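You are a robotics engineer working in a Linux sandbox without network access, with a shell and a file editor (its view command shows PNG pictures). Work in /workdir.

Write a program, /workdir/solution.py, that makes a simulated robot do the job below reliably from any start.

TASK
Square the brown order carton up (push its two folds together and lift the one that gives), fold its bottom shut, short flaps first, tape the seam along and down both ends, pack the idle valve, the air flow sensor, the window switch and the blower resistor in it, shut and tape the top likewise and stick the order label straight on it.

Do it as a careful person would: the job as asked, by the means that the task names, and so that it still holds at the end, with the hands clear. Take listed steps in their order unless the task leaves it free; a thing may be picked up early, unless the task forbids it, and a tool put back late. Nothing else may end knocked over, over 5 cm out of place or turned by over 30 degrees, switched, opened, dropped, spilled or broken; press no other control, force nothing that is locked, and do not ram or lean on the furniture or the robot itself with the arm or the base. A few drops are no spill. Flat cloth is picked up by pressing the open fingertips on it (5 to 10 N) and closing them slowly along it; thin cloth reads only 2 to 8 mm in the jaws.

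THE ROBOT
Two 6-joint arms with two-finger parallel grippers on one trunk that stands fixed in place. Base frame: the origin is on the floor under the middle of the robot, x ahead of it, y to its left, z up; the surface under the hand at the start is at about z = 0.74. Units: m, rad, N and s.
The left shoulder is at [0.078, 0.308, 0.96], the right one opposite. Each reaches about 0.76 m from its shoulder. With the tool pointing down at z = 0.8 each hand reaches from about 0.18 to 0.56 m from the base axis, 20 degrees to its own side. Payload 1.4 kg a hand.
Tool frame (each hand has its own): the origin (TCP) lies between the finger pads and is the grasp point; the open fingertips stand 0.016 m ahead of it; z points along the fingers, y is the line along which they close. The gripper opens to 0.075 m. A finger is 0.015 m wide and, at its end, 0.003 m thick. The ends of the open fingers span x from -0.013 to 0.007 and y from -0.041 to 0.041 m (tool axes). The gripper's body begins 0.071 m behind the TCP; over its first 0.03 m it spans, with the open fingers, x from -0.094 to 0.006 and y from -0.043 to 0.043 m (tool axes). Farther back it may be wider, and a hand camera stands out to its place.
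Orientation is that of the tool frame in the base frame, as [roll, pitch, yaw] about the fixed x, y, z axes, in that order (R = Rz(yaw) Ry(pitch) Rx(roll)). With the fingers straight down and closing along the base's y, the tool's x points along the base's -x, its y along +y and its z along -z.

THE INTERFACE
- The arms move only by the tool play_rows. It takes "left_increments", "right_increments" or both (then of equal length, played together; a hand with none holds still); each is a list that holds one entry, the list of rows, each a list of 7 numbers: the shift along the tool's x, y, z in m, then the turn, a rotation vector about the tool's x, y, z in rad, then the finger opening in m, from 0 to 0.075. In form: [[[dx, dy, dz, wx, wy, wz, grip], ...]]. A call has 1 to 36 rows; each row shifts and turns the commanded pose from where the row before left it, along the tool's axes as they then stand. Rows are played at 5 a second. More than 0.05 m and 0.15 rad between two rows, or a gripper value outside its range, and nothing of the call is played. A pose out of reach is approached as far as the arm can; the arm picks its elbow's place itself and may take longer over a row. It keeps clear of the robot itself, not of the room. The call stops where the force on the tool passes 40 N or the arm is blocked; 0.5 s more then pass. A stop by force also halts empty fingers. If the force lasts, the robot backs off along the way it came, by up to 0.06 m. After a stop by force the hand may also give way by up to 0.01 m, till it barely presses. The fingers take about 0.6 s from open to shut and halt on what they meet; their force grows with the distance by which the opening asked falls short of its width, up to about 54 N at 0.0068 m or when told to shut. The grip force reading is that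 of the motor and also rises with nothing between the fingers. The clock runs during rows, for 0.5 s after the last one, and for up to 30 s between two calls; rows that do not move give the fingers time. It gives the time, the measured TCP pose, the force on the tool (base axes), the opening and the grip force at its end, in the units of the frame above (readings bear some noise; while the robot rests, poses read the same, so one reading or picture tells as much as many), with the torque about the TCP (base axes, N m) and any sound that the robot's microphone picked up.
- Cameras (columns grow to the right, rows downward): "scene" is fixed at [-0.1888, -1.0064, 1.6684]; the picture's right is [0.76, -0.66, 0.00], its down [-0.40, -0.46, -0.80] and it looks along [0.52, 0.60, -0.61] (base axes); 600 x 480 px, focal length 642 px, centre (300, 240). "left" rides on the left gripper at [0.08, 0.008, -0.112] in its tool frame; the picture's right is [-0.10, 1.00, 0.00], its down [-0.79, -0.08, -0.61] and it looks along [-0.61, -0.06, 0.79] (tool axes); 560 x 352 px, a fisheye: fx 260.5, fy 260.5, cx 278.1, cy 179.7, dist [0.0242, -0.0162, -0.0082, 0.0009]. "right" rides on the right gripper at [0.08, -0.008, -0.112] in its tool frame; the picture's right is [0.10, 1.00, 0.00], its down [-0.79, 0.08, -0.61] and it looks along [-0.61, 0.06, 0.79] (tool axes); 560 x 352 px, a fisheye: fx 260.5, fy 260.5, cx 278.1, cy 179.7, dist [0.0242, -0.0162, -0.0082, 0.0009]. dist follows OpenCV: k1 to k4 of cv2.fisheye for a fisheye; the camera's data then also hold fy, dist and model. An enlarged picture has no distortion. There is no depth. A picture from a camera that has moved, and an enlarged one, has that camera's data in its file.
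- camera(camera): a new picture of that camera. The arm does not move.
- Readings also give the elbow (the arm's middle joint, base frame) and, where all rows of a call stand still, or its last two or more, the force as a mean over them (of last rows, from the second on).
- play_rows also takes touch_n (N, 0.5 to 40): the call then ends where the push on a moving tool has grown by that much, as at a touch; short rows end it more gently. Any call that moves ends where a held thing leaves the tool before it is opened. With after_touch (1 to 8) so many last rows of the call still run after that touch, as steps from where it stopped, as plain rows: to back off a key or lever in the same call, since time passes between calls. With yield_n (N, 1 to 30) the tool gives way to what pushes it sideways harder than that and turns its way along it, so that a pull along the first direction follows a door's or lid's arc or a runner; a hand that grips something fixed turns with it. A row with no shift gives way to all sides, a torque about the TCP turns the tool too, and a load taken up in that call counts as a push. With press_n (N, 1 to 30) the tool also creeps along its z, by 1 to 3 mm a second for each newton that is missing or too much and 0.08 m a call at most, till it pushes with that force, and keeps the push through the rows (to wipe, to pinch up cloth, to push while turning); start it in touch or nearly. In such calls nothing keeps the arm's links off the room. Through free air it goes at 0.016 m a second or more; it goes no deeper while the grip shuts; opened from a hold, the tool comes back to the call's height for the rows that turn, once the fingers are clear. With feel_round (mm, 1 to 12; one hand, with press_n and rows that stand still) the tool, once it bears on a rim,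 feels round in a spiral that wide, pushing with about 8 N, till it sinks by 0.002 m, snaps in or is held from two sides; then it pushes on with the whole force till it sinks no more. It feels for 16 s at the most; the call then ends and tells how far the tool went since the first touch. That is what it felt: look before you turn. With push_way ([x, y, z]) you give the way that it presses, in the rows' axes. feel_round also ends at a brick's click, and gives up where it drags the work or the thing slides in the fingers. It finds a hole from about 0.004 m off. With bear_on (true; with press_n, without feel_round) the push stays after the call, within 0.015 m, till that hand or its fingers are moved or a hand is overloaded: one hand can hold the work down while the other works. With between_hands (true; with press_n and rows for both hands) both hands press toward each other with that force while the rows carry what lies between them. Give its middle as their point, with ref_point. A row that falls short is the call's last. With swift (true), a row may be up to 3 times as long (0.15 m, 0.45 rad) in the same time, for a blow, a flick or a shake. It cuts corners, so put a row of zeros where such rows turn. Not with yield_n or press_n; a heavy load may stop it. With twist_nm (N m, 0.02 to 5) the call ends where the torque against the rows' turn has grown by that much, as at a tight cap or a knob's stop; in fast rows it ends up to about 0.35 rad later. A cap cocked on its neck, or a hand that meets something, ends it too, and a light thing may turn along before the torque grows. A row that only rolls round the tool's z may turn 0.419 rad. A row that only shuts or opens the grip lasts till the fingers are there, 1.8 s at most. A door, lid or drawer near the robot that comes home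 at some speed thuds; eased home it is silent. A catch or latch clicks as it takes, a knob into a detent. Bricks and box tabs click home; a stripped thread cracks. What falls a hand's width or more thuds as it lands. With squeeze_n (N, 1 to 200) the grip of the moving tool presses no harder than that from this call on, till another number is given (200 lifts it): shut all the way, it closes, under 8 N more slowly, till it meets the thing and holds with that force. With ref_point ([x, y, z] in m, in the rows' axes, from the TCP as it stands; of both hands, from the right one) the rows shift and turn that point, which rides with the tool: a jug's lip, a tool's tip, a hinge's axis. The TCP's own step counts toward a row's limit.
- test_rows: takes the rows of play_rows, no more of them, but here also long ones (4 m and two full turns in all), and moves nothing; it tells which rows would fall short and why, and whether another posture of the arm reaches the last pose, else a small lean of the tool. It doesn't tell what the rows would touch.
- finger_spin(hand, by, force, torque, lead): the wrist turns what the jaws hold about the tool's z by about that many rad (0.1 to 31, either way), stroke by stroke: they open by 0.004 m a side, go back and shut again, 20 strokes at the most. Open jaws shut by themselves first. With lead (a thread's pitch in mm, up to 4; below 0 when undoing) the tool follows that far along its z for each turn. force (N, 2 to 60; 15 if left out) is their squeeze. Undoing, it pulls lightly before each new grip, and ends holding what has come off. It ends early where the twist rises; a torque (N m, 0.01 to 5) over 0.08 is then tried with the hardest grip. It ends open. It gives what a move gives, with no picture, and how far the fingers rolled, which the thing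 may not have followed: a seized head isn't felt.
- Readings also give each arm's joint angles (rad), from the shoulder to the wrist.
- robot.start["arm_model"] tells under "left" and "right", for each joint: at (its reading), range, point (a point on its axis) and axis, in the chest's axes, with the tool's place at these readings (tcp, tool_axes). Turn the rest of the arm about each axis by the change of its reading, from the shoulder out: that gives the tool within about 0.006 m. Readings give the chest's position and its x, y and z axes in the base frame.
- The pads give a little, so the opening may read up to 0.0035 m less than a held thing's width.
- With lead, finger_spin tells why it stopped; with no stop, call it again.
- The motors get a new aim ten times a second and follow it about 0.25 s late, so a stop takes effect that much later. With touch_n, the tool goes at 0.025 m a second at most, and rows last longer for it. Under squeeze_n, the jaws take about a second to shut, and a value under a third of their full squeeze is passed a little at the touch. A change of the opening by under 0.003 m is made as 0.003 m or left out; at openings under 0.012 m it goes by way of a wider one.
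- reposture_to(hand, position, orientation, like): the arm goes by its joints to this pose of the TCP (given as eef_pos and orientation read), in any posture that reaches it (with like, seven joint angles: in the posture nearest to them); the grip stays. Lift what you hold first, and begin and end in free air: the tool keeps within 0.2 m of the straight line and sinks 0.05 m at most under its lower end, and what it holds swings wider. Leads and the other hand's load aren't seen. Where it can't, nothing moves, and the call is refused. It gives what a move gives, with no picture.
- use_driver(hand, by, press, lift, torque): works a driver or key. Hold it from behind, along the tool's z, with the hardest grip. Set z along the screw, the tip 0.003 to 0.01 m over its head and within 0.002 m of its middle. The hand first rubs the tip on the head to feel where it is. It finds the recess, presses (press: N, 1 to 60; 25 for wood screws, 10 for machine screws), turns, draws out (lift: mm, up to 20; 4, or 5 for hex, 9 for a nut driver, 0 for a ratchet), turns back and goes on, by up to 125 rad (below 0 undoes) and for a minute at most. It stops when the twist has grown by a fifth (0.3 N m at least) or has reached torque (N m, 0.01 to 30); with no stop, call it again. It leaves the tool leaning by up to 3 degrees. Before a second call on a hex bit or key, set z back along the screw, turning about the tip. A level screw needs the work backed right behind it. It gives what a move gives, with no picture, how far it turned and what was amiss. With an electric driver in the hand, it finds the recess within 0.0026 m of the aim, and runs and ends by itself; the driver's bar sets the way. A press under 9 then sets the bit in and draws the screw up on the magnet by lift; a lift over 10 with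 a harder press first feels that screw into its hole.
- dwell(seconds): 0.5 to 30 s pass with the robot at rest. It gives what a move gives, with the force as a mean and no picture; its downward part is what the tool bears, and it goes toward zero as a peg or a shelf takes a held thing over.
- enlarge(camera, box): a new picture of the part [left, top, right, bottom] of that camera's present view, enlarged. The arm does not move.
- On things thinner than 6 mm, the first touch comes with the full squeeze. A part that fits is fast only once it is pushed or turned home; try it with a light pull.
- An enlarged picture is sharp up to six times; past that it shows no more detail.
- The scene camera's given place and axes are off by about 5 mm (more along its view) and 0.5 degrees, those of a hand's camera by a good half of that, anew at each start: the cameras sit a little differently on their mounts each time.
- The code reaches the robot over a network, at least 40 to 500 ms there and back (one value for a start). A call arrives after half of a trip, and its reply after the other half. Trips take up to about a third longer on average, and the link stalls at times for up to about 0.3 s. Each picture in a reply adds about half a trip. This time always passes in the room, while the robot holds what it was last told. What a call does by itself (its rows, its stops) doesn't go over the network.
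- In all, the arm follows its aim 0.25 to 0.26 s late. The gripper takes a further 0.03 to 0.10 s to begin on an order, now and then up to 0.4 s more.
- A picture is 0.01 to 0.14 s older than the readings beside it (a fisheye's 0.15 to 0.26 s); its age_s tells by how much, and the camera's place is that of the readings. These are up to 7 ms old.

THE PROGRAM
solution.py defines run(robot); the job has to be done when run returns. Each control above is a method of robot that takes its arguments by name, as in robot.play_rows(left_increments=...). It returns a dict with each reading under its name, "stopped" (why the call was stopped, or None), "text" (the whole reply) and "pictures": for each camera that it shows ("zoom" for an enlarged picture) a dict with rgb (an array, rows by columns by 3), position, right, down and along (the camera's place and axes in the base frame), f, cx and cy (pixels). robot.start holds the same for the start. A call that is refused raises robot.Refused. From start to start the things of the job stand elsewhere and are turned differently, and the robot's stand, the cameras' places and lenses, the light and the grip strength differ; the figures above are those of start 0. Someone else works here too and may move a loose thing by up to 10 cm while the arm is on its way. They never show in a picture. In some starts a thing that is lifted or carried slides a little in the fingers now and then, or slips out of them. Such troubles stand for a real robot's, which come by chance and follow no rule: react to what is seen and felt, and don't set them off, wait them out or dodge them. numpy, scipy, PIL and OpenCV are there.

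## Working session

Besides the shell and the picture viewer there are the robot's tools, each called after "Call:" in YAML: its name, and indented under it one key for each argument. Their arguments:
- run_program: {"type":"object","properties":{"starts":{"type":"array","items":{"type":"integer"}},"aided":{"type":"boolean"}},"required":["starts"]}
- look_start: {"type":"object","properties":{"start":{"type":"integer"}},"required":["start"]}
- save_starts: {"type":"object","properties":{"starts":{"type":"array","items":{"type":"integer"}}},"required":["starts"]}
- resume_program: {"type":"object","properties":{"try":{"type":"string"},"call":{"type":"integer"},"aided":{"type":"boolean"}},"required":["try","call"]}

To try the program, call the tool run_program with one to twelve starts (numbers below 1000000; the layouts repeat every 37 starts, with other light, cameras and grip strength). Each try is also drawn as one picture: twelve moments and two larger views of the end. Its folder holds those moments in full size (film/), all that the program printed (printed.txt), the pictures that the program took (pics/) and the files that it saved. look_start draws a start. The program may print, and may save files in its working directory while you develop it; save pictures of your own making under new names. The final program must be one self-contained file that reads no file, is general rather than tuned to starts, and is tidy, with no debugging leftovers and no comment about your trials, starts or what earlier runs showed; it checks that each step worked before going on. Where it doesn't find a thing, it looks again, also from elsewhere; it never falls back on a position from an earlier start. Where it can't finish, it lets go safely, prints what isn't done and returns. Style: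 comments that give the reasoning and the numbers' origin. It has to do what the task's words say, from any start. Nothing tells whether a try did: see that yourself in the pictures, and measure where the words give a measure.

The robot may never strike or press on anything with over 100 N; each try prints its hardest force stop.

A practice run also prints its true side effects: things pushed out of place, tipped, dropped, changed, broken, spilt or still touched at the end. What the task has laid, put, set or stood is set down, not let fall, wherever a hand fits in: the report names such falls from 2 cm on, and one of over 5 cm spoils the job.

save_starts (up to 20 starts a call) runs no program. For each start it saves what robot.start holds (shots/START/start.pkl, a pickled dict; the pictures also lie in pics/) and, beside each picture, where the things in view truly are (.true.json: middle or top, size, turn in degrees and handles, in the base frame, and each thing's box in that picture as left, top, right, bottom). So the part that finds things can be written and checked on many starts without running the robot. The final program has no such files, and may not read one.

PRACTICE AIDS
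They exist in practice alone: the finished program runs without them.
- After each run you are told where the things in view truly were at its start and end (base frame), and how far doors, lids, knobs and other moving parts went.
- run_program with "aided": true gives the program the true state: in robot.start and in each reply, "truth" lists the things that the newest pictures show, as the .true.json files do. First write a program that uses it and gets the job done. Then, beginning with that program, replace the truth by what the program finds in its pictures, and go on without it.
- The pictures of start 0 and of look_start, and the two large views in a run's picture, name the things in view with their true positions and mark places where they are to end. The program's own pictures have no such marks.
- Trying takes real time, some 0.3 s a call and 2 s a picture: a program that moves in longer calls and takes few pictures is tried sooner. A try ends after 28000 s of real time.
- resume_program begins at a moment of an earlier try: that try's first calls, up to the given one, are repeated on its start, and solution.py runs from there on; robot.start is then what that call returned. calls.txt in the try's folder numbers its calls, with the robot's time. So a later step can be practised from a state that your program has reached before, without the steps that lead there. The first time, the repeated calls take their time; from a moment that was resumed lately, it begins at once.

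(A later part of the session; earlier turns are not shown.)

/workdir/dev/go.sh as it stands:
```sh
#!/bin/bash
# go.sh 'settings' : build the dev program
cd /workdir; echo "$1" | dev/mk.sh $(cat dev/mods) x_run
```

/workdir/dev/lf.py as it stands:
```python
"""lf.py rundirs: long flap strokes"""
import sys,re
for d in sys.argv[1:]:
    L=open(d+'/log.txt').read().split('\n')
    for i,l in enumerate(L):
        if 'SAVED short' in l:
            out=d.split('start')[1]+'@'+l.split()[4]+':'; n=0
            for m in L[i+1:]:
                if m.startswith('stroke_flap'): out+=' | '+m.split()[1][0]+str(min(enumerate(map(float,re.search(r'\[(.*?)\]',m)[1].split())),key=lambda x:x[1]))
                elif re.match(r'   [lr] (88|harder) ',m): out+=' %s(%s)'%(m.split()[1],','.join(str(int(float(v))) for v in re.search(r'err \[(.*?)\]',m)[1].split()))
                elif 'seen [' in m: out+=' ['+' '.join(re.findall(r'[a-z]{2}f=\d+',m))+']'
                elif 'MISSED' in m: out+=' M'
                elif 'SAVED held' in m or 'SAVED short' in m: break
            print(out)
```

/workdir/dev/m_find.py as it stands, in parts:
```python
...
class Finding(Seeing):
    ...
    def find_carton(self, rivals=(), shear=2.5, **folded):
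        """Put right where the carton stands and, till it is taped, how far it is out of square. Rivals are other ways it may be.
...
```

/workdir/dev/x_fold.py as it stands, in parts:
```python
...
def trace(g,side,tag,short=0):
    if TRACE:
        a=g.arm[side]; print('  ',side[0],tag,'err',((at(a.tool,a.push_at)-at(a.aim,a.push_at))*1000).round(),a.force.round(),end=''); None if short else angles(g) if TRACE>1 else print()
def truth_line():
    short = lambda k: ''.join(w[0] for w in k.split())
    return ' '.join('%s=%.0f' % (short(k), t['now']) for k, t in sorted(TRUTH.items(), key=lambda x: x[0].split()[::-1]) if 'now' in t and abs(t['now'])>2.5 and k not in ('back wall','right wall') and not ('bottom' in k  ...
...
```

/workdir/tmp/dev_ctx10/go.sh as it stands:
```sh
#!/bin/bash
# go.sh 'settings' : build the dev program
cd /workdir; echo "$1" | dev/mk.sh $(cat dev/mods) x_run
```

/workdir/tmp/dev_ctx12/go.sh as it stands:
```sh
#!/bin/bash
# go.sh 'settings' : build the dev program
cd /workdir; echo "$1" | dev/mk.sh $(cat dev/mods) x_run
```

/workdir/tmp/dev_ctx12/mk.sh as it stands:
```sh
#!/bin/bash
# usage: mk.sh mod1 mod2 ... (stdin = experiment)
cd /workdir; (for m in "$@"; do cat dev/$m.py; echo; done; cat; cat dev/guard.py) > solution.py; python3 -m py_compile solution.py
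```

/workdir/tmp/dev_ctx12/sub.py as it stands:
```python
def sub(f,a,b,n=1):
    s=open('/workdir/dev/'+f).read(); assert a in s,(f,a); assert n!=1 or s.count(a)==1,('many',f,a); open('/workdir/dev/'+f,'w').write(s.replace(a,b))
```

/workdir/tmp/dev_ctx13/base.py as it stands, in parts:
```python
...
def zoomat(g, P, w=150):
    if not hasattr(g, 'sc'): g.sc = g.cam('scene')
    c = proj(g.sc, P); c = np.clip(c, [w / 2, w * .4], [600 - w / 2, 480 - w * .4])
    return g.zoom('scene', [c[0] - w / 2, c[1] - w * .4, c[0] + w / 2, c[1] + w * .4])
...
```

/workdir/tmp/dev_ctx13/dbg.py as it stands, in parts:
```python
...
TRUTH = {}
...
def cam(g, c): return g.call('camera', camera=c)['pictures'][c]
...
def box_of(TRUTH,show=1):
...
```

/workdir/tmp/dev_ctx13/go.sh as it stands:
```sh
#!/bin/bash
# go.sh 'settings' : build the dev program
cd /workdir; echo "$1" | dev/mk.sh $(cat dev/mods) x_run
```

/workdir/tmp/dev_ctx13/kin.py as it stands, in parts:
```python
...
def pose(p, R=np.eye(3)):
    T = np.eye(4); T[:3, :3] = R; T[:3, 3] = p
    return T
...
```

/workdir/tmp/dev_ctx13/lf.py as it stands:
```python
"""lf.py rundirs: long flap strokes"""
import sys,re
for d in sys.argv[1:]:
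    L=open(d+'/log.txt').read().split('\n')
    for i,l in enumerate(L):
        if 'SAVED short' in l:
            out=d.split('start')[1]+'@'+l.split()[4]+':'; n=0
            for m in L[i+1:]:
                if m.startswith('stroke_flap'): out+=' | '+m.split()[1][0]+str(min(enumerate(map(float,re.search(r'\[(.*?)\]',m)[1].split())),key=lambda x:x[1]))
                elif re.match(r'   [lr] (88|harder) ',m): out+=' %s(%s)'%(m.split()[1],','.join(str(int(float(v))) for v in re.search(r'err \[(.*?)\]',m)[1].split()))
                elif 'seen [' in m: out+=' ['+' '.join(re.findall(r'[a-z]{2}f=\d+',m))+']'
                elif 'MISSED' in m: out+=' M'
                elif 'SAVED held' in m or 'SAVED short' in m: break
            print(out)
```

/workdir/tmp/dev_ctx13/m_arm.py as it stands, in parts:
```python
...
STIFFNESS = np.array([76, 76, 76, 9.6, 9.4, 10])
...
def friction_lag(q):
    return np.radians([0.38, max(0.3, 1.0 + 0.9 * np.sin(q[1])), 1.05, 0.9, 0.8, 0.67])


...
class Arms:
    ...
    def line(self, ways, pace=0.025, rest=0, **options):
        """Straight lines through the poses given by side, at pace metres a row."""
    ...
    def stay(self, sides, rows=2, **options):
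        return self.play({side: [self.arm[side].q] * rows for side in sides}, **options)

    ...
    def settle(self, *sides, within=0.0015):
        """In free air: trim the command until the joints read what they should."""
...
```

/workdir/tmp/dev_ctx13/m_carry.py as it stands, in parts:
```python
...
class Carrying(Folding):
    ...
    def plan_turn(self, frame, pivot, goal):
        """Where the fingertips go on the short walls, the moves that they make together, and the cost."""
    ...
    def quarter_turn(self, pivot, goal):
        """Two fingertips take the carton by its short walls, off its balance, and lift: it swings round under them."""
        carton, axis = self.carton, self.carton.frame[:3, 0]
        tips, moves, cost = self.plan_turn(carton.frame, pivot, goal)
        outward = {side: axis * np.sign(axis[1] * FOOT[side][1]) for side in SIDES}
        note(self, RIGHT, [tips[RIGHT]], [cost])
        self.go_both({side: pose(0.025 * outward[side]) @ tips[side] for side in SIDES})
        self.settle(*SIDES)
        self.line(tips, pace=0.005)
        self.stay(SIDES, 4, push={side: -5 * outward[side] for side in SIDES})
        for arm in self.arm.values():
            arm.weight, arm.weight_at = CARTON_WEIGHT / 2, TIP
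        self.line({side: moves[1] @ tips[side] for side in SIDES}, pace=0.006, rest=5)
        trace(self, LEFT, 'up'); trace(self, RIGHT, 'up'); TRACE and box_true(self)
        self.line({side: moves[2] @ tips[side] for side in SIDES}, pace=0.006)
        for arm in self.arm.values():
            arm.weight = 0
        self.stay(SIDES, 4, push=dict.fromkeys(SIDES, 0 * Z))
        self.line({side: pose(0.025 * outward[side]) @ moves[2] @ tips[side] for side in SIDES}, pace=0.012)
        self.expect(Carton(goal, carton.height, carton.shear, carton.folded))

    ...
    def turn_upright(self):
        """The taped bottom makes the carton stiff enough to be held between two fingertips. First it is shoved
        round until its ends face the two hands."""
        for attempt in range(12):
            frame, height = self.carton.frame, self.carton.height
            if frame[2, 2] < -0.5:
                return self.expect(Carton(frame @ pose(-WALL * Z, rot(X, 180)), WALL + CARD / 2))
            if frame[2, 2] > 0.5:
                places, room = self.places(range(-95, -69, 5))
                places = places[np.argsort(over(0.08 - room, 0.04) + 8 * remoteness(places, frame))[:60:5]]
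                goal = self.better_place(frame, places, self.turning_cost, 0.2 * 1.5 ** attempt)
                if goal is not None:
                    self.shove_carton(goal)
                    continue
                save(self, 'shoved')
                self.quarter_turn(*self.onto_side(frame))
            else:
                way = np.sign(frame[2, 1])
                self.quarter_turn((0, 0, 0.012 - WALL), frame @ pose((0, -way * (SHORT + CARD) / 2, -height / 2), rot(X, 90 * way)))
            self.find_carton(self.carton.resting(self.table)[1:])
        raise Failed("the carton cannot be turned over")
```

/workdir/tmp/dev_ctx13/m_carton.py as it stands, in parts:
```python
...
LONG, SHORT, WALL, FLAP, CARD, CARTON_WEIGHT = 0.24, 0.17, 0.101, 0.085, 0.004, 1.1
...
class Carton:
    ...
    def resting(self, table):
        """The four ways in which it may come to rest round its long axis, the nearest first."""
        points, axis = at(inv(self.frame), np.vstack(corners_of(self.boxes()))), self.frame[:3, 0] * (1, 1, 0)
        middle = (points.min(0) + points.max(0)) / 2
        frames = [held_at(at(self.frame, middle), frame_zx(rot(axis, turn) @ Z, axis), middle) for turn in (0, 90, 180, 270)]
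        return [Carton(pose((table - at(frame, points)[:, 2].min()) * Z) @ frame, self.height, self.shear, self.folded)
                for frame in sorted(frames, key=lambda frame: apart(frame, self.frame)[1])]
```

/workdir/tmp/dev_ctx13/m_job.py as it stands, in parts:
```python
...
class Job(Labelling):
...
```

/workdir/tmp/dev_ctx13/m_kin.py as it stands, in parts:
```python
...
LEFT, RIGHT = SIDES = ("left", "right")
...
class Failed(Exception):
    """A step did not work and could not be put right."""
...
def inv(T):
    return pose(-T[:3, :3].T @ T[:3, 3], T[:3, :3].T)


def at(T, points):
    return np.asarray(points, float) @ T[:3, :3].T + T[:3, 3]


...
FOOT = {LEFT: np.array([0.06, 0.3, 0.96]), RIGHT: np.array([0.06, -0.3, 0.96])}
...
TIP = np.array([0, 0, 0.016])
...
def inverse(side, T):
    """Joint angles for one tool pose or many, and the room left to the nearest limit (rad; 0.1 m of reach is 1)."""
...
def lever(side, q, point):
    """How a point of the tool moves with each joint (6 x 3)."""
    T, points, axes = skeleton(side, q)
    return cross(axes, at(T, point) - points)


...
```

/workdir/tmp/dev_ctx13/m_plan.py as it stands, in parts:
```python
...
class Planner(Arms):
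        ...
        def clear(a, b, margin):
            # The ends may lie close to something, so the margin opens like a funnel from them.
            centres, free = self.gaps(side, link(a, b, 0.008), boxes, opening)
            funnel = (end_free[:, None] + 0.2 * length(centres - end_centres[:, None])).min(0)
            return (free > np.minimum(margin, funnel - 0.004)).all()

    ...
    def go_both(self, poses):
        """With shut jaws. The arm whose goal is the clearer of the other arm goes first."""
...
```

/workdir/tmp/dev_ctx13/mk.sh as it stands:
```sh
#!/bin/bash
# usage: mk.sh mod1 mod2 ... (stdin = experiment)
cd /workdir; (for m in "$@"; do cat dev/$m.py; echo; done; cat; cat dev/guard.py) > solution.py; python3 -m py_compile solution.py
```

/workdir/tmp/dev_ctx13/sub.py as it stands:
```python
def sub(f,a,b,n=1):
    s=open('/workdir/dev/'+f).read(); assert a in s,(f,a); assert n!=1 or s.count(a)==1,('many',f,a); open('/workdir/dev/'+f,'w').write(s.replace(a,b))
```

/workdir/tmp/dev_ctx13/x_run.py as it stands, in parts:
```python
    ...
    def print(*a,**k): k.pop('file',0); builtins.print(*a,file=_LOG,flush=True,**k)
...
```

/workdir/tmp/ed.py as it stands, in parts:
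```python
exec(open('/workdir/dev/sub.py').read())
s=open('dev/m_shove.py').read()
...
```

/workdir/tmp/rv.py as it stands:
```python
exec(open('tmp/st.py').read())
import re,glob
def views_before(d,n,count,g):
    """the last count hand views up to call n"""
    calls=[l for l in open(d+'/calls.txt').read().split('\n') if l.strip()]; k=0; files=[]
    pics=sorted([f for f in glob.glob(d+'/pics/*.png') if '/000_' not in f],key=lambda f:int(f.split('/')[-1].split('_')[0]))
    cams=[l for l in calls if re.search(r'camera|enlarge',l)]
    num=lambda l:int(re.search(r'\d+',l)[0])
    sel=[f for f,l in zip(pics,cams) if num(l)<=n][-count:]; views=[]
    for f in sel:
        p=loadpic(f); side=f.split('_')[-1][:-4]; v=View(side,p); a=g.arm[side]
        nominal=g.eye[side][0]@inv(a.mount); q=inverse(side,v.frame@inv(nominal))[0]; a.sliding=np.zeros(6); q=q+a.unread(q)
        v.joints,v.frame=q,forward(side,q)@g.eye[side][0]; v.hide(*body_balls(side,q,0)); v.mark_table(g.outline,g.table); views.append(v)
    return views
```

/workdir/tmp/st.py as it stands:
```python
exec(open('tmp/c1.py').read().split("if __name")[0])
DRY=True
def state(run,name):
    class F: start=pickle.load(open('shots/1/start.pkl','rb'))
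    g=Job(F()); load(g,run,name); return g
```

```bash
cd /workdir && cat > tmp/e3.py <<'E'
RESUME=('082_start64','shoved'); FIRST=6; LAST=7
IMS=[]
def shot(g,tag):
    trace(g,LEFT,tag); trace(g,RIGHT,tag); print('     tips',[(at(inv(g.carton.frame),g.arm[s].tip)*1000).round() for s in SIDES]); TRUTH.clear()
    a=zoomat(g,at(g.carton.frame,(0,0,-.05)),270)['rgb']; b=cam(g,LEFT)['rgb']; c=cam(g,RIGHT)['rgb']; print('     ',truth_line(),end=''); box_of(TRUTH)
    IMS.append(np.vstack([cv2.resize(a,(380,304)),cv2.resize(b,(380,239)),cv2.resize(c,(380,239))])[...,::-1]); cv2.imwrite('x.png',np.hstack(IMS))
def quarter_turn(self, pivot, goal):
    carton, axis = self.carton, self.carton.frame[:3, 0]
    tips, moves, cost = self.plan_turn(carton.frame, pivot, goal)
    outward = {side: axis * np.sign(axis[1] * FOOT[side][1]) for side in SIDES}
    for s in SIDES: print((inv(carton.frame)@tips[s]).round(3)[:3])
    self.go_both({side: pose(0.025 * outward[side]) @ tips[side] for side in SIDES})
    self.settle(*SIDES)
    self.line(tips, pace=0.005); shot(self,'there')
    self.stay(SIDES, 4, push={side: -5 * outward[side] for side in SIDES}); shot(self,'push')
    for arm in self.arm.values():
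        arm.weight, arm.weight_at = CARTON_WEIGHT / 2, TIP
    for t in (.25,.5,1):
        self.line({side: pose(t*moves[1][:3,3]) @ tips[side] for side in SIDES}, pace=0.006); shot(self,t)
    raise Failed('x')
Job.quarter_turn=quarter_turn
E
dev/go.sh "$(cat tmp/e3.py)"
```

```text
(no output)
```

Call:
resume_program:
  try: "082_start64"
  call: 246
  aided: true

```text
start 64: the program ran to its end; ended at 601 s after 36 calls; force stops 0; side effects: none; picture: runs/085_start64/film.png
truly, at the start (base frame, m): brown order carton middle [0.388, 0.017, 0.732], turned -74.0 degrees; idle valve middle [0.5, 0.39, 0.749], turned -130.0 degrees; brown order carton inside top [0.345, 0.005, 0.819], turned -74.0 degrees; air flow sensor middle [0.36, 0.38, 0.744], turned 38.0 degrees; window switch middle [0.505, 0.233, 0.746], turned 109.0 degrees; blower resistor middle [0.677, 0.101, 0.746], turned -153.0 degrees; order label middle [0.629, 0.211, 0.806], turned -85.0 degrees; brown order carton left bottom flap middle [0.291, 0.025, 0.739], turned to 0.0 degrees (shut 90.0, open 0.0); brown order carton front bottom flap middle [0.298, -0.009, 0.732], turned to 0.0 degrees (shut 90.0, open 0.0); brown order carton left wall middle [0.378, 0.051, 0.739], turned to 2.0 degrees (shut 90.0, open 0.0); brown order carton back bottom flap middle [0.346, -0.172, 0.742], turned to 0.0 degrees (shut 90.0, open 0.0); brown order carton back wall middle [0.436, -0.146, 0.742], turned to 178.0 degrees (shut 90.0, open 0.0); brown order carton right bottom flap middle [0.359, -0.205, 0.735], turned to -0.0 degrees (shut 90.0, open 0.0); brown order carton left top flap middle [0.464, 0.076, 0.739], turned to 0.0 degrees (shut 90.0, open 0.0); brown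 order carton front top flap middle [0.478, 0.044, 0.732], turned to 0.0 degrees (shut 90.0, open 0.0); brown order carton back top flap middle [0.526, -0.119, 0.742], turned to 0.0 degrees (shut 90.0, open 0.0)
truly, at the end (base frame, m): brown order carton middle [0.408, -0.179, 0.867], turned -62.0 degrees; idle valve middle [0.5, 0.39, 0.749], turned -130.0 degrees; brown order carton inside top [0.484, -0.137, 0.912], turned -62.0 degrees; air flow sensor middle [0.36, 0.38, 0.744], turned 38.0 degrees; window switch middle [0.505, 0.233, 0.746], turned 109.0 degrees; blower resistor middle [0.677, 0.101, 0.746], turned -153.0 degrees; order label middle [0.629, 0.211, 0.806], turned -85.0 degrees; brown order carton front bottom flap middle [0.446, -0.158, 0.918], turned to 90.2 degrees (shut 90.0, open 0.0); brown order carton right bottom flap middle [0.524, -0.208, 0.914], turned to 90.0 degrees (shut 90.0, open 0.0); brown order carton right wall middle [0.544, -0.246, 0.867], turned to 88.5 degrees (shut 90.0, open 0.0); brown order carton left wall middle [0.428, -0.032, 0.867], turned to 88.5 degrees (shut 90.0, open 0.0)
truly, parts that move: brown order carton left bottom flap turns from 90 (shut) to 0 (open) degrees: 0 at the start, 0 to 120.5 on the way, 90 at the end; brown order carton front bottom flap turns from 90 (shut) to 0 (open) degrees: 0 at the start, -5.5 to 90.3 on the way, 90.2 at the end; brown order carton left wall turns from 90 (shut) to 0 (open) degrees: 2 at the start, 2 to 135 on the way, 88.5 at the end; brown order carton back bottom flap turns from 90 (shut) to 0 (open) degrees: 0 at the start, -19.6 to 90.3 on the way, 90.2 at the end; brown order carton back wall turns from 90 (shut) to 0 (open) degrees: 178 at the start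, 45 to 178 on the way, 91.5 at the end; brown order carton right bottom flap turns from 90 (shut) to 0 (open) degrees: -0 at the start, -1.3 to 155.7 on the way, 90 at the end; brown order carton left top flap turns from 90 (shut) to 0 (open) degrees: 0 at the start, 0 to 0 on the way, 0 at the end; brown order carton front top flap turns from 90 (shut) to 0 (open) degrees: 0 at the start, -2.6 to 6.4 on the way, 0.8 at the end
FAILED step 6 x
```

```bash
cd /workdir; head -32 runs/085_start64/log.txt | cut -c1-170
```

```text
== 6 turning it over [246] t=554
  cost here 0.0 best 0.0
SAVED shoved after call 246 t=554
[[ 0.163 -0.597  0.786 -0.14 ]
 [-0.897 -0.421 -0.134 -0.053]
 [ 0.411 -0.683 -0.604 -0.059]]
[[-0.582  0.499 -0.642  0.14 ]
 [-0.097  0.741  0.664 -0.068]
 [ 0.807  0.449 -0.383 -0.062]]
   l there err [1. 2. 1.] [-4.  2.  2.]
   r there err [-1.  1. -1.] [ 5. -5. -2.]
     tips [array([-128.,  -53.,  -68.]), array([128., -57., -69.])]
      lw=88  box [ 0.49  -0.153  0.867] yaw -62.7 z [-0.  0. -1.]
   l push err [ 3. -2.  4.] [-6.  5.  2.]
   r push err [-1.  6. -1.] [ 6. -8. -3.]
     tips [array([-124.,  -53.,  -65.]), array([124., -55., -70.])]
      lw=88  box [ 0.489 -0.151  0.867] yaw -63.0 z [-0.  0. -1.]
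   l 0.25 err [ 5. -5. 11.] [-2.  3. -3.]
   r 0.25 err [1. 4. 0.] [ 1. -4. -3.]
     tips [array([-120.,  -30.,  -37.]), array([127., -32., -47.])]
      lw=88  box [ 0.489 -0.153  0.867] yaw -61.8 z [-0.  0. -1.]
   l 0.5 err [ 4. -5. 11.] [-3.  2. -4.]
   r 0.5 err [3. 6. 3.] [ 1. -2. -2.]
     tips [array([-121.,   -9.,  -15.]), array([126.,  -7., -22.])]
      lw=88  box [ 0.49  -0.152  0.867] yaw -61.9 z [-0. -0. -1.]
   l 1 err [  6. -11.  18.] [-7. -0. -1.]
   r 1 err [-5. 20.  2.] [-8.  4.  0.]
     tips [array([-114.,   35.,   34.]), array([109.,  36.,  19.])]
      lw=88  box [ 0.486 -0.139  0.867] yaw -62.0 z [-0.  0. -1.]
Traceback (most recent call last):
  File "solution.py", line 2614, in run
    g.persist(steps[k][1]); save(g,'s%d'%(k+1) if k else 'found')
```

View /workdir/runs/085_start64/x.png

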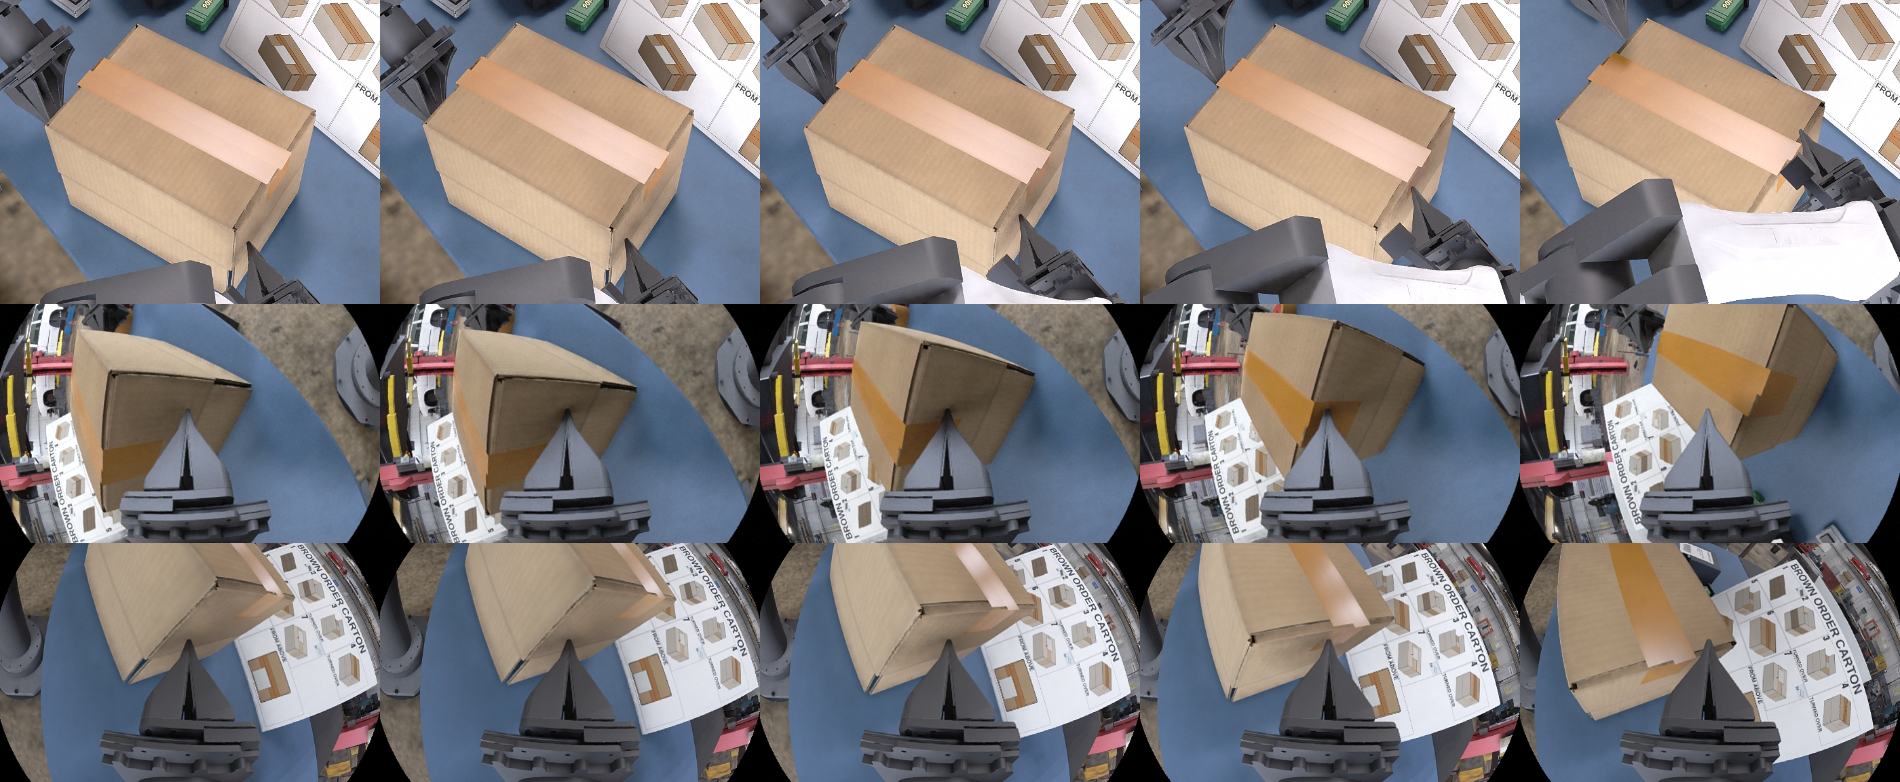

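```bash
cd /workdir && python3 - <<'E'
s=open('tmp/e3.py').read()
s=s.replace("TRUTH.clear()\n","TRUTH.clear()\n    for s in SIDES:\n        a=g.arm[s]; lag=inverse(s,a.sent)[0]-inverse(s,a.reading)[0]; print('     lag',np.degrees(lag).round(1),'fr',np.degrees(friction_lag(a.q)*a.sliding).round(1),'ff',np.degrees(lever(s,a.q,TIP)@a.push/STIFFNESS).round(1),'trim',np.degrees(a.trim).round(1))\n",1)
s=s.replace("-5 * outward","-10 * outward").replace("(.25,.5,1)","(.12,.4,1)")
open('tmp/e3.py','w').write(s)
E
dev/go.sh "$(cat tmp/e3.py)"
```

```text
(no output)
```

Call:
resume_program:
  try: "082_start64"
  call: 246
  aided: true

```text
start 64: the program ran to its end; ended at 600 s after 35 calls; force stops 0; side effects: none; picture: runs/086_start64/film.png
truly, at the start (base frame, m): brown order carton middle [0.388, 0.017, 0.732], turned -74.0 degrees; idle valve middle [0.5, 0.39, 0.749], turned -130.0 degrees; brown order carton inside top [0.345, 0.005, 0.819], turned -74.0 degrees; air flow sensor middle [0.36, 0.38, 0.744], turned 38.0 degrees; window switch middle [0.505, 0.233, 0.746], turned 109.0 degrees; blower resistor middle [0.677, 0.101, 0.746], turned -153.0 degrees; order label middle [0.629, 0.211, 0.806], turned -85.0 degrees; brown order carton left bottom flap middle [0.291, 0.025, 0.739], turned to 0.0 degrees (shut 90.0, open 0.0); brown order carton front bottom flap middle [0.298, -0.009, 0.732], turned to 0.0 degrees (shut 90.0, open 0.0); brown order carton left wall middle [0.378, 0.051, 0.739], turned to 2.0 degrees (shut 90.0, open 0.0); brown order carton back bottom flap middle [0.346, -0.172, 0.742], turned to 0.0 degrees (shut 90.0, open 0.0); brown order carton back wall middle [0.436, -0.146, 0.742], turned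 to 178.0 degrees (shut 90.0, open 0.0); brown order carton right bottom flap middle [0.359, -0.205, 0.735], turned to -0.0 degrees (shut 90.0, open 0.0); brown order carton left top flap middle [0.464, 0.076, 0.739], turned to 0.0 degrees (shut 90.0, open 0.0); brown order carton front top flap middle [0.478, 0.044, 0.732], turned to 0.0 degrees (shut 90.0, open 0.0); brown order carton back top flap middle [0.526, -0.119, 0.742], turned to 0.0 degrees (shut 90.0, open 0.0)
truly, at the end (base frame, m): brown order carton middle [0.539, -0.086, 0.906], turned -50.0 degrees; idle valve middle [0.5, 0.39, 0.749], turned -130.0 degrees; air flow sensor middle [0.36, 0.38, 0.744], turned 38.0 degrees; window switch middle [0.505, 0.233, 0.746], turned 109.0 degrees; blower resistor middle [0.677, 0.101, 0.746], turned -153.0 degrees; order label middle [0.629, 0.211, 0.806], turned -85.0 degrees; brown order carton front top flap middle [0.467, -0.146, 0.905], turned to 0.9 degrees (shut 90.0, open 0.0)
truly, parts that move: brown order carton left bottom flap turns from 90 (shut) to 0 (open) degrees: 0 at the start, 0 to 90 on the way, 90 at the end; brown order carton front bottom flap turns from 90 (shut) to 0 (open) degrees: 0 at the start, 0 to 90.2 on the way, 90.2 at the end; brown order carton left wall turns from 90 (shut) to 0 (open) degrees: 2 at the start, 2 to 88.5 on the way, 88.4 at the end; brown order carton back bottom flap turns from 90 (shut) to 0 (open) degrees: 0 at the start, 0 to 90.3 on the way, 90.2 at the end; brown order carton back wall turns from 90 (shut) to 0 (open) degrees: 178 at the start, 91.5 to 178 on the way, 91.6 at the end; brown order carton right bottom flap turns from 90 (shut) to 0 (open) degrees: -0 at the start, -0 to 90.1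 on the way, 90 at the end; brown order carton left top flap turns from 90 (shut) to 0 (open) degrees: 0 at the start, 0 to 0 on the way, 0 at the end; brown order carton front top flap turns from 90 (shut) to 0 (open) degrees: 0 at the start, 0 to 0.9 on the way, 0.9 at the end
FAILED step 6 x
```

```bash
cd /workdir && sed -n 10,40p runs/086_start64/log.txt | cut -c1-190
```

```text
   l there err [ 1.  2. -1.] [-4.  3.  3.]
   r there err [-1.  1.  0.] [ 5. -5. -4.]
     tips [array([-129.,  -54.,  -69.]), array([128., -58., -68.])]
     lag [-0.5  1.1 -0.8  1.1  0.8 -0.5] fr [-0.4  1.5 -1.   0.9  0.8 -0.7] ff [0. 0. 0. 0. 0. 0.] trim [ 0.2 -0.4  0.9 -0.8 -0.3  0. ]
     lag [ 0.2 -1.5  0.5 -1.5  1.   0.9] fr [ 0.4 -1.8  1.  -0.9  0.6  0.7] ff [0. 0. 0. 0. 0. 0.] trim [-0.1  0.1 -0.2 -0.5  0.3  0.2]
      lw=88  box [ 0.49  -0.153  0.867] yaw -62.7 z [-0.  0. -1.]
   l push err [ 3. -2.  3.] [-8. 12.  2.]
   r push err [-3.  8. -1.] [  8. -12.  -2.]
     tips [array([-124.,  -53.,  -66.]), array([121., -56., -69.])]
     lag [-1.2  0.3 -2.  -6.4  1.1 -1.6] fr [-0.4  1.5 -1.   0.9  0.8 -0.7] ff [-1.1 -0.7 -2.1 -7.3  0.6 -1.5] trim [ 0.2 -0.4  0.9 -0.8 -0.3  0. ]
     lag [ 2.5 -0.8  1.4  3.6  0.9 -0.9] fr [ 0.4 -1.8  1.  -0.9  0.6  0.7] ff [ 3.   0.7  1.5  4.9 -0.  -1.3] trim [-0.1  0.1 -0.2 -0.5  0.3  0.2]
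      lw=88  box [ 0.488 -0.15   0.867] yaw -63.3 z [-0.  0. -1.]
   l 0.12 err [ 3. -5.  9.] [-6.  7. -4.]
   r 0.12 err [-1.  6.  2.] [ 3. -8. -2.]
     tips [array([-121.,  -44.,  -50.]), array([124., -44., -56.])]
     lag [-0.4 -2.7 -2.4 -4.7 -0.2 -0.5] fr [ 0.4 -1.5 -1.   0.9 -0.8  0.7] ff [-1.1 -0.7 -2.1 -7.3  0.5 -1.5] trim [ 0.2 -0.4  0.9 -0.8 -0.3  0. ]
     lag [ 2.7 -0.9 -0.5  3.7  1.8 -1.2] fr [ 0.4 -1.8 -1.  -0.9  0.8  0.7] ff [ 3.   0.6  1.4  4.9  0.3 -1.3] trim [-0.1  0.1 -0.2 -0.5  0.3  0.2]
      lw=88  box [ 0.501 -0.147  0.876] yaw -63.3 z [-0.09 -0.03 -1.  ]
   l 0.4 err [ 1. -7.  7.] [-6.  6. -4.]
   r 0.4 err [-0.  6.  1.] [ 4. -6. -3.]
     tips [array([-120.,  -22.,  -28.]), array([124., -19., -33.])]
     lag [-0.3 -2.7 -2.4 -4.1 -0.4 -0.4] fr [ 0.4 -1.5 -1.   0.9 -0.8  0.7] ff [-1.3 -0.5 -1.9 -7.1  0.2 -1.5] trim [ 0.2 -0.4  0.9 -0.8 -0.3  0. ]
     lag [ 2.8 -1.6  0.1  3.2  2.1  0.1] fr [ 0.4 -1.7 -1.  -0.9  0.8  0.7] ff [ 3.2  0.5  1.3  4.7  1.1 -1.3] trim [-0.1  0.1 -0.2 -0.5  0.3  0.2]
      lw=88  box [ 0.521 -0.135  0.886] yaw -62.3 z [-0.25 -0.13 -0.96]
   l 1 err [-0. -6.  2.] [-12.   8.  -2.]
   r 1 err [-2.  8.  3.] [-4. -3. -0.]
     tips [array([-122.,   31.,   19.]), array([121.,  33.,  20.])]
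     lag [-0.7  0.5 -2.2 -4.6 -1.2 -0.7] fr [ 0.4  1.5 -1.   0.9 -0.8  0.7] ff [-1.7 -0.2 -1.4 -6.6 -0.4 -1.5] trim [ 0.2 -0.4  0.9 -0.8 -0.3  0. ]
     lag [3.2 1.4 0.1 3.3 2.3 0.2] fr [ 0.4  1.8 -1.   0.9  0.   0.7] ff [ 3.6  0.2  0.9  4.3  2.5 -1.3] trim [-0.1  0.1 -0.2 -0.5  0.3  0.2]
      lw=88  box [ 0.501 -0.147  0.877] yaw -62.2 z [-0.82 -0.42  0.39]
Traceback (most recent call last):
```

```bash
cd /workdir && python3 - <<'E'
exec(open('/workdir/dev/sub.py').read())
sub('m_carry.py','''        self.stay(SIDES, 4, push={side: -5 * outward[side] for side in SIDES})
''','''        self.stay(SIDES, 4, push={side: -10 * outward[side] for side in SIDES})       # the joints' give takes 3 N of it
''')
sub('m_carry.py','''        self.stay(SIDES, 4, push=dict.fromkeys(SIDES, 0 * Z))
        self.line({side: pose(0.025 * outward''','''        self.stay(SIDES, 6, push=dict.fromkeys(SIDES, 0 * Z))
        self.line({side: pose(0.025 * outward''')
sub('m_carry.py','''            frame, height = self.carton.frame, self.carton.height
            if frame[2, 2] < -0.5:''','''            before, frame, height = self.carton, self.carton.frame, self.carton.height
            if frame[2, 2] < -0.5:''')
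sub('m_carry.py','''            self.find_carton(self.carton.resting(self.table)[1:])
''','''            self.find_carton([before] + [carton for carton in self.carton.resting(self.table)[1:] if carton.frame[2, 2] < -0.5])
''')
E
dev/go.sh "RESUME=('082_start64','shoved'); FIRST=6; LAST=7"
```

```text
(no output)
```

Call:
resume_program:
  try: "082_start64"
  call: 246
  aided: true

```text
start 64: the program ran to its end; ended at 650 s after 46 calls; force stops 0; side effects: none; picture: runs/087_start64/film.png
truly, at the start (base frame, m): brown order carton middle [0.388, 0.017, 0.732], turned -74.0 degrees; idle valve middle [0.5, 0.39, 0.749], turned -130.0 degrees; brown order carton inside top [0.345, 0.005, 0.819], turned -74.0 degrees; air flow sensor middle [0.36, 0.38, 0.744], turned 38.0 degrees; window switch middle [0.505, 0.233, 0.746], turned 109.0 degrees; blower resistor middle [0.677, 0.101, 0.746], turned -153.0 degrees; order label middle [0.629, 0.211, 0.806], turned -85.0 degrees; brown order carton left bottom flap middle [0.291, 0.025, 0.739], turned to 0.0 degrees (shut 90.0, open 0.0); brown order carton front bottom flap middle [0.298, -0.009, 0.732], turned to 0.0 degrees (shut 90.0, open 0.0); brown order carton left wall middle [0.378, 0.051, 0.739], turned to 2.0 degrees (shut 90.0, open 0.0); brown order carton back bottom flap middle [0.346, -0.172, 0.742], turned to 0.0 degrees (shut 90.0, open 0.0); brown order carton back wall middle [0.436, -0.146, 0.742], turned to 178.0 degrees (shut 90.0, open 0.0); brown order carton right bottom flap middle [0.359, -0.205, 0.735], turned to -0.0 degrees (shut 90.0, open 0.0); brown order carton left top flap middle [0.464, 0.076, 0.739], turned to 0.0 degrees (shut 90.0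, open 0.0); brown order carton front top flap middle [0.478, 0.044, 0.732], turned to 0.0 degrees (shut 90.0, open 0.0); brown order carton back top flap middle [0.526, -0.119, 0.742], turned to 0.0 degrees (shut 90.0, open 0.0)
truly, at the end (base frame, m): brown order carton middle [0.563, -0.109, 0.783], turned -61.0 degrees; idle valve middle [0.5, 0.39, 0.749], turned -130.0 degrees; brown order carton inside top [0.487, -0.151, 0.738], turned -61.0 degrees; air flow sensor middle [0.36, 0.38, 0.744], turned 38.0 degrees; window switch middle [0.505, 0.233, 0.746], turned 109.0 degrees; blower resistor middle [0.677, 0.101, 0.746], turned -153.0 degrees; order label middle [0.629, 0.211, 0.806], turned -85.0 degrees; brown order carton back top flap middle [0.414, -0.196, 0.877], turned to 1.2 degrees (shut 90.0, open 0.0); brown order carton right top flap middle [0.547, -0.259, 0.873], turned to 0.0 degrees (shut 90.0, open 0.0); brown order carton left top flap middle [0.428, -0.046, 0.873], turned to 0.0 degrees (shut 90.0, open 0.0)
truly, parts that move: brown order carton left bottom flap turns from 90 (shut) to 0 (open) degrees: 0 at the start, 0 to 90 on the way, 89.9 at the end; brown order carton front bottom flap turns from 90 (shut) to 0 (open) degrees: 0 at the start, 0 to 90.2 on the way, 90.2 at the end; brown order carton left wall turns from 90 (shut) to 0 (open) degrees: 2 at the start, 2 to 88.5 on the way, 88.5 at the end; brown order carton back bottom flap turns from 90 (shut) to 0 (open) degrees: 0 at the start, 0 to 90.3 on the way, 90.2 at the end; brown order carton back wall turns from 90 (shut) to 0 (open) degrees: 178 at the start, 91.5 to 178 on the way, 91.5 at the end; brown order carton right bottom flap turns from 90 (shut)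 to 0 (open) degrees: -0 at the start, -0 to 90.1 on the way, 89.9 at the end; brown order carton left top flap turns from 90 (shut) to 0 (open) degrees: 0 at the start, 0 to 0 on the way, 0 at the end; brown order carton front top flap turns from 90 (shut) to 0 (open) degrees: 0 at the start, 0 to 0.8 on the way, 0.8 at the end
DONE 7
```

```bash
cd /workdir && cat runs/087_start64/log.txt | cut -c1-190
```

```text
== 6 turning it over [246] t=554
  cost here 0.0 best 0.0
SAVED shoved after call 246 t=554
quarter_turn right[0.] [(-11, 67, 49)]
   l up err [ 0. -5.  4.] [-10.   8.  -1.]
   r up err [-2.  9.  2.] [-5. -3.  1.]
   t=583.0 bbf=90 fbf=90 lbf=90 rbf=90 lw=88  box [ 0.52  -0.136  0.876] yaw -62.1 z [-0.88 -0.46  0.1 ]
  seen [265] t=593 match 0.966 [ 0.534 -0.145  0.815] yaw -63.1 shear 0.0 moved [1. 2.] | true lw=88 [ 10. -15.  -4.] -1.1
  rivals [(46704, 0, np.float64(0.0)), (46157, -5662, np.float64(-0.99)), (46325, 0, np.float64(0.0))]
quarter_turn right[0.] [(11, 71, -12)]
   l up err [ 1. -5.  0.] [-5.  8. -3.]
   r up err [-1. 11.  6.] [10. -9. -2.]
   t=614.9 bbf=90 fbf=90 rbf=90 lw=88  box [ 0.477 -0.159  0.836] yaw -59.2 z [0.24 0.2  0.95]
  seen [283] t=629 match 0.953 [ 0.497 -0.166  0.779] yaw -62.6 shear 0.0 moved [ 0. -1.] | true lw=88 [  9. -13.  -4.] -2.2
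  rivals [(31805, 0, np.float64(0.0)), (31564, 0, np.float64(0.0))]
SAVED s7 after call 283 t=629
   t=649.9   box [ 0.487 -0.153  0.784] yaw -60.6 z [-0. -0.  1.]
```

```bash
cd /workdir && awk '/^== 5/,/^== 6/' runs/082_start60/log.txt | grep -v "rivals\|shove \|heard: rip" | cut -c1-150 | sed 's/gun-true None//; s/| true.*//' | head -75; python3 dev/lf.py runs/082_start{42,47,50,53,64,66,83} | cut -c1-200
```

```text
== 5 taping the bottom [194] t=454
  work cost 0.2
  gun match 0.98 [ 0.598 -0.47   0.775] [-2.  9. -4.] 1.9
lay_gun_ready right[0.44] [(4, 14, 107)]
shift_gun right[0.14] [(23, 20, -38)]
  handle 0.78 1025.918
  [210] gap 0.0218 roller [ 442.  -95. -124.] F [ 0. -1. -6.]  
   r down 0.0218 err [-0.  2.  7.] [ 0.  1. -2.]
  gun match 0.99 [ 0.509 -0.537  0.775] [-2.  9. -4.] 0.9
  handle 0.50 1100.4933
  [233] gap 0.0218 roller [ 394. -181. -125.] F [ 0.  1. -7.]  
SAVED gun0 after call 233 t=522
beside left[   0.23 1042.56] [(39, -11, 13)]
SAVED held0 after call 239 t=532
   >> [240] heard: thud
   >> [240] stopped in row 32 (right hand): the held thing left the tool; the commanded pose is now the measured one
MISSED stopped in row 32 (right hand): the held thing left the tool; the commanded pose is now the measured one
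  seen [249] t=554 match 0.981 [ 0.463 -0.143  0.882] yaw -39.6 shear -0.1 moved [-12. -26.] 
  work cost 0.5
  gun match 0.98 [ 0.706 -0.523  0.775] [-7. 11. -4.] 2.0
  draw in: 362.6 to 137.8, reach 0.4 [-0.1  0.1  0. ]
drag right[   0.36 1141.42] [(50, 0, -45), (40, -2, -42), (30, -4, -38)]
   r there err [-22.  12. -14.] [ 4. -4. 12.]
  gun match 0.98 [ 0.609 -0.438  0.775] [-4.  9. -4.] 1.0
  draw in: 140.6 to 0.9, reach 0.1 [-0.075  0.025  0.   ]
drag right[   0.09 1079.06] [(25, -1, -42), (20, -1, -41), (15, -1, -41)]
   r there err [-31.   5.  -8.] [ 8. -2. 13.]
  gun match 1.00 [ 0.498 -0.405  0.775] [-4. 10. -4.] 0.9
lay_gun_ready right[0.47] [(-3, 15, 79)]
shift_gun right[0.] [(-1, 15, -95)]
  handle 0.73 1195.0334
   >> [288] stopped in row 4 (right hand): the held thing left the tool; the commanded pose is now the measured one
MISSED stopped in row 4 (right hand): the held thing left the tool; the commanded pose is now the measured one
  seen [297] t=644 match 0.984 [ 0.464 -0.145  0.882] yaw -40.8 shear -1.5 moved [ 1. -2.] 
  work cost 0.5
  gun match 0.98 [ 0.5   -0.409  0.775] [-4.  7. -4.] 1.5
  handle 0.66 1157.6321
  [311] gap 0.0218 roller [ 178.  -27. -125.] F [ 1.  0. -7.]  
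SAVED gun0_311 after call 311 t=664
beside left[   0.23 1041.25] [(39, -9, 11)]
SAVED held0_317 after call 317 t=674
  [321] gap 0.0218 roller [117.  -4. -39.] F [10.  2. -2.]  
  [322] gap 0.0218 roller [ 97.  -6. -17.] F [10.  1. -3.]  
  [326] gap 0.0218 roller [111. -25. -10.] F [ 4.  1. -2.]  
  [327] gap 0.0218 roller [ 53. -34. -23.] F [ 8.  3. -2.]  
beside left[   0.48 1040.12] [(20, -52, 20)]
  [332] gap 0.0218 roller [-46. -22. -25.] F [ 4.  3. -1.]  
  [333] gap 0.0218 roller [-95.  -0. -11.] F [ 2.  4. -1.]  
   >> [334] heard: thud
  [334] gap 0.0218 roller [-143.    8.   -4.] F [ 2. -1.  0.]  
   >> [338] heard: snap
  [338] gap 0.0218 roller [-95. -23.   7.] F [-3.  4. -3.]  
  [339] gap 0.0218 roller [-91. -24.  -5.] F [-1. -2.  1.]  
  [339] gap 0.0218 roller [-91. -24.  -5.] F [-1. -2.  1.]  
  [340] gap 0.0218 roller [-87. -23. -15.] F [-1. -1. -7.]  
   >> [346] stopped in row 5 (right hand): the held thing left the tool; the commanded pose is now the measured one
MISSED stopped in row 5 (right hand): the held thing left the tool; the commanded pose is now the measured one
  seen [355] t=767 match 0.499 [0.299 0.03  0.882] yaw 9.2 shear -7.4 moved [-153.  166.] 
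  seen [359] t=774 match 0.990 [0.319 0.119 0.882] yaw -53.9 shear -1.8 moved [-134.  254.] 
  work cost 44.4
workplace right[0.76] [(65, 52, -20)]
  seen [367] t=798 match 0.834 [0.335 0.055 0.882] yaw -46.1 shear 2.9 moved [-37.   9.] 
  seen [371] t=804 match 0.919 [0.333 0.057 0.882] yaw -45.9 shear -1.8 moved [-39.  11.] 
  work cost 43.6
workplace right[0.6] [(65, 52, -20)]
  seen [380] t=834 match 0.968 [ 0.397 -0.017  0.882] yaw -41.4 shear -1.9 moved [ 1. -9.] 
  work cost 34.2
workplace right[0.42] [(65, 52, -20)]
  seen [388] t=859 match 0.931 [ 0.501 -0.077  0.882] yaw -75.6 shear 0.6 moved [48. 10.] 
  work cost 30.5
workplace right[0.4] [(65, 52, -20)]
   >> [389] left hand out of reach, approached as far as the arm can: row 32 (row 32: the arm is stretched; short by 0.01 m and 0.07 rad)
  seen [396] t=883 match 0.994 [ 0.436 -0.106  0.882] yaw -58.4 shear -1.0 moved [-1. -0.] 
  work cost 5.8
workplace right[0.28] [(65, 52, -20)]
42@132: | r(0, 0.02) 88(-6,1,-7) [fbf=46 lbf=87 rbf=92] | l(0, 1.68) 88(3,8,-9) [bbf=49 fbf=38 lbf=88 rbf=92]
42@445: | r(0, 0.05) 88(-9,4,-1) [btf=43 ltf=85 rtf=90] | l(0, 1.71) M [btf=38 ftf=35 ltf=87 rtf=90] [btf=38 ftf=35 ltf=87 rtf=90] [btf=38 ftf=35 ltf=87 rtf=90]
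47@274: | r(0, 0.08) 88(2,-6,-7) [fbf=47 lbf=87 rbf=96] | l(0, 1.89) 88(8,5,1) [bbf=46 fbf=41 lbf=88 rbf=95]
47@586: | r(0, 0.02) 88(-6,1,-7) [btf=46 ltf=86 rtf=92] | l(0, 1.8) 88(-11,-5,25) harder(-18,-8,7) [btf=35 ftf=8 ltf=85 rtf=91] | l(0, 1.69) 88(-19,-15,19) harder(-30,-8,-31) [btf=36 ftf=49 ltf=88 rtf
50@123: | r(0, 0.07) 88(1,-6,-5) [bbf=46 lbf=92 rbf=86] | l(0, 0.28) 88(5,5,-3) [bbf=44 fbf=50 lbf=92 rbf=88]
50@517: | r(0, 0.09) 88(9,-9,-7) [ftf=45 ltf=89 rtf=86] | l(0, 0.64) 88(-12,-4,-10) [btf=46 ftf=44 ltf=89 rtf=88]
53@233: | r(0, 0.02) 88(-4,-1,-7) [fbf=45 lbf=86 rbf=93] | l(0, 1.02) 88(1,6,-7) [bbf=50 fbf=46 rbf=93]
64@108: | r(0, 0.01) 88(-10,2,-8) [fbf=46 lbf=87] | l(0, 0.33) 88(-2,-3,-4) [bbf=49 fbf=44 lbf=88] [bbf=49 fbf=44 lbf=88]
64@594: | r(0, 0.01) 88(-6,-3,-8) [btf=45 ltf=85 rtf=90] | l(0, 0.37) 88(-2,5,-4) [btf=44 ftf=49 ltf=88 rtf=89]
66@125: | r(0, 0.02) 88(-5,0,-4) [fbf=47 lbf=86 rbf=93] | l(0, 0.97) 88(6,4,4) [bbf=51 fbf=39 lbf=88 rbf=93] [bbf=51 fbf=39 lbf=88 rbf=93]
83@140: | r(0, 0.06) 88(-1,-3,-5) [fbf=46 lbf=87 rbf=92] | l(0, 0.25) 88(1,8,-8) [bbf=49 fbf=46]
83@483: | r(0, 0.01) 88(-6,1,-6) [btf=45 ltf=85 rtf=90] | l(0, 0.4) 88(-11,2,-10) [btf=45 ftf=48 ltf=88 rtf=90]
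```

```bash
cd /workdir && cat > tmp/g2.py <<'E'
exec(open('tmp/rv.py').read())
for f in sorted(glob.glob('runs/082_*/gun0*.pkl')+glob.glob('runs/079_*/gun0*.pkl')):
    g=state(f.split('/')[1],f.split('/')[2][:-4]); print(f.split('/')[1][9:],g.readings['right_finger_force'],end=' | ')
print(g.readings['text'][:900])
E
python3 tmp/g2.py; ls runs/082_start60 | head -40 | tr '\n' ' '; cat runs/082_start60/printed.txt | head
```

```text
40 49.9 | 46 58.3 | 41 59.8 | 42 51.8 | 47 52.1 | 50 52.0 | 50 52.1 | 53 51.6 | 60 58.1 | 60 58.1 | 60 58.3 | 60 57.8 | 60 57.6 | 62 55.5 | 62 55.1 | 62 0.0 | 62 55.1 | 64 53.7 | 66 50.2 | 83 58.2 | clock: 489.1
left_eef_pos: [0.3225, 0.2749, 1.1429]
left_orientation: [-3.1, 0.646, 3.093]
left_ft_force: [1.0, -2.3, 2.8]
left_wrist_torque: [-0.01, -0.07, -0.06]
left_finger_gap: 0.0
left_finger_force: 38.3
left_joint angles: [0.075, -0.272, 0.0, 1.461, 1.306, 1.545, 0.021]
left_elbow: [0.0091, 0.304, 1.214]
right_eef_pos: [0.444, -0.6444, 0.8044]
right_orientation: [3.115, -0.298, 0.583]
right_ft_force: [0.3, 0.2, -5.7]
right_wrist_torque: [-0.31, 0.27, 0.05]
right_finger_gap: 0.0219
right_finger_force: 58.2
right_joint angles: [-0.908, 1.051, 0.0, 1.028, 1.011, 1.274, 1.663]
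right_elbow: [0.2132, -0.4959, 1.091]
right joints allow a turn about the tool's z of: [0.349, -0.873]
chest position: [-0.0, -0.0, 0.96]
chest axes: [[1.0, 0.0, -0.0001], [0.0, 1.0, 0.0001], [0.0001, -0.0001, 1.0]]
calls.txt film film.png found.pkl gun0.pkl gun0_311.pkl gun0_425.pkl gun0_503.pkl gun0_572.pkl held0.pkl held0_317.pkl held0_431.pkl held0_509.pkl held0_578.pkl log.txt pics printed.txt s2.pkl s3.pkl s4.pkl s5.pkl s6.pkl seen0111.jpg seen0128.jpg seen0142.jpg seen0157.jpg seen0167.jpg seen0181.jpg seen0194.jpg seen0201.jpg seen0223.jpg seen0249.jpg seen0255.jpg seen0269.jpg seen0282.jpg seen0297.jpg seen0303.jpg seen0355.jpg seen0359.jpg seen0367.jpg FAILED step 6 the right arm cannot reach
```

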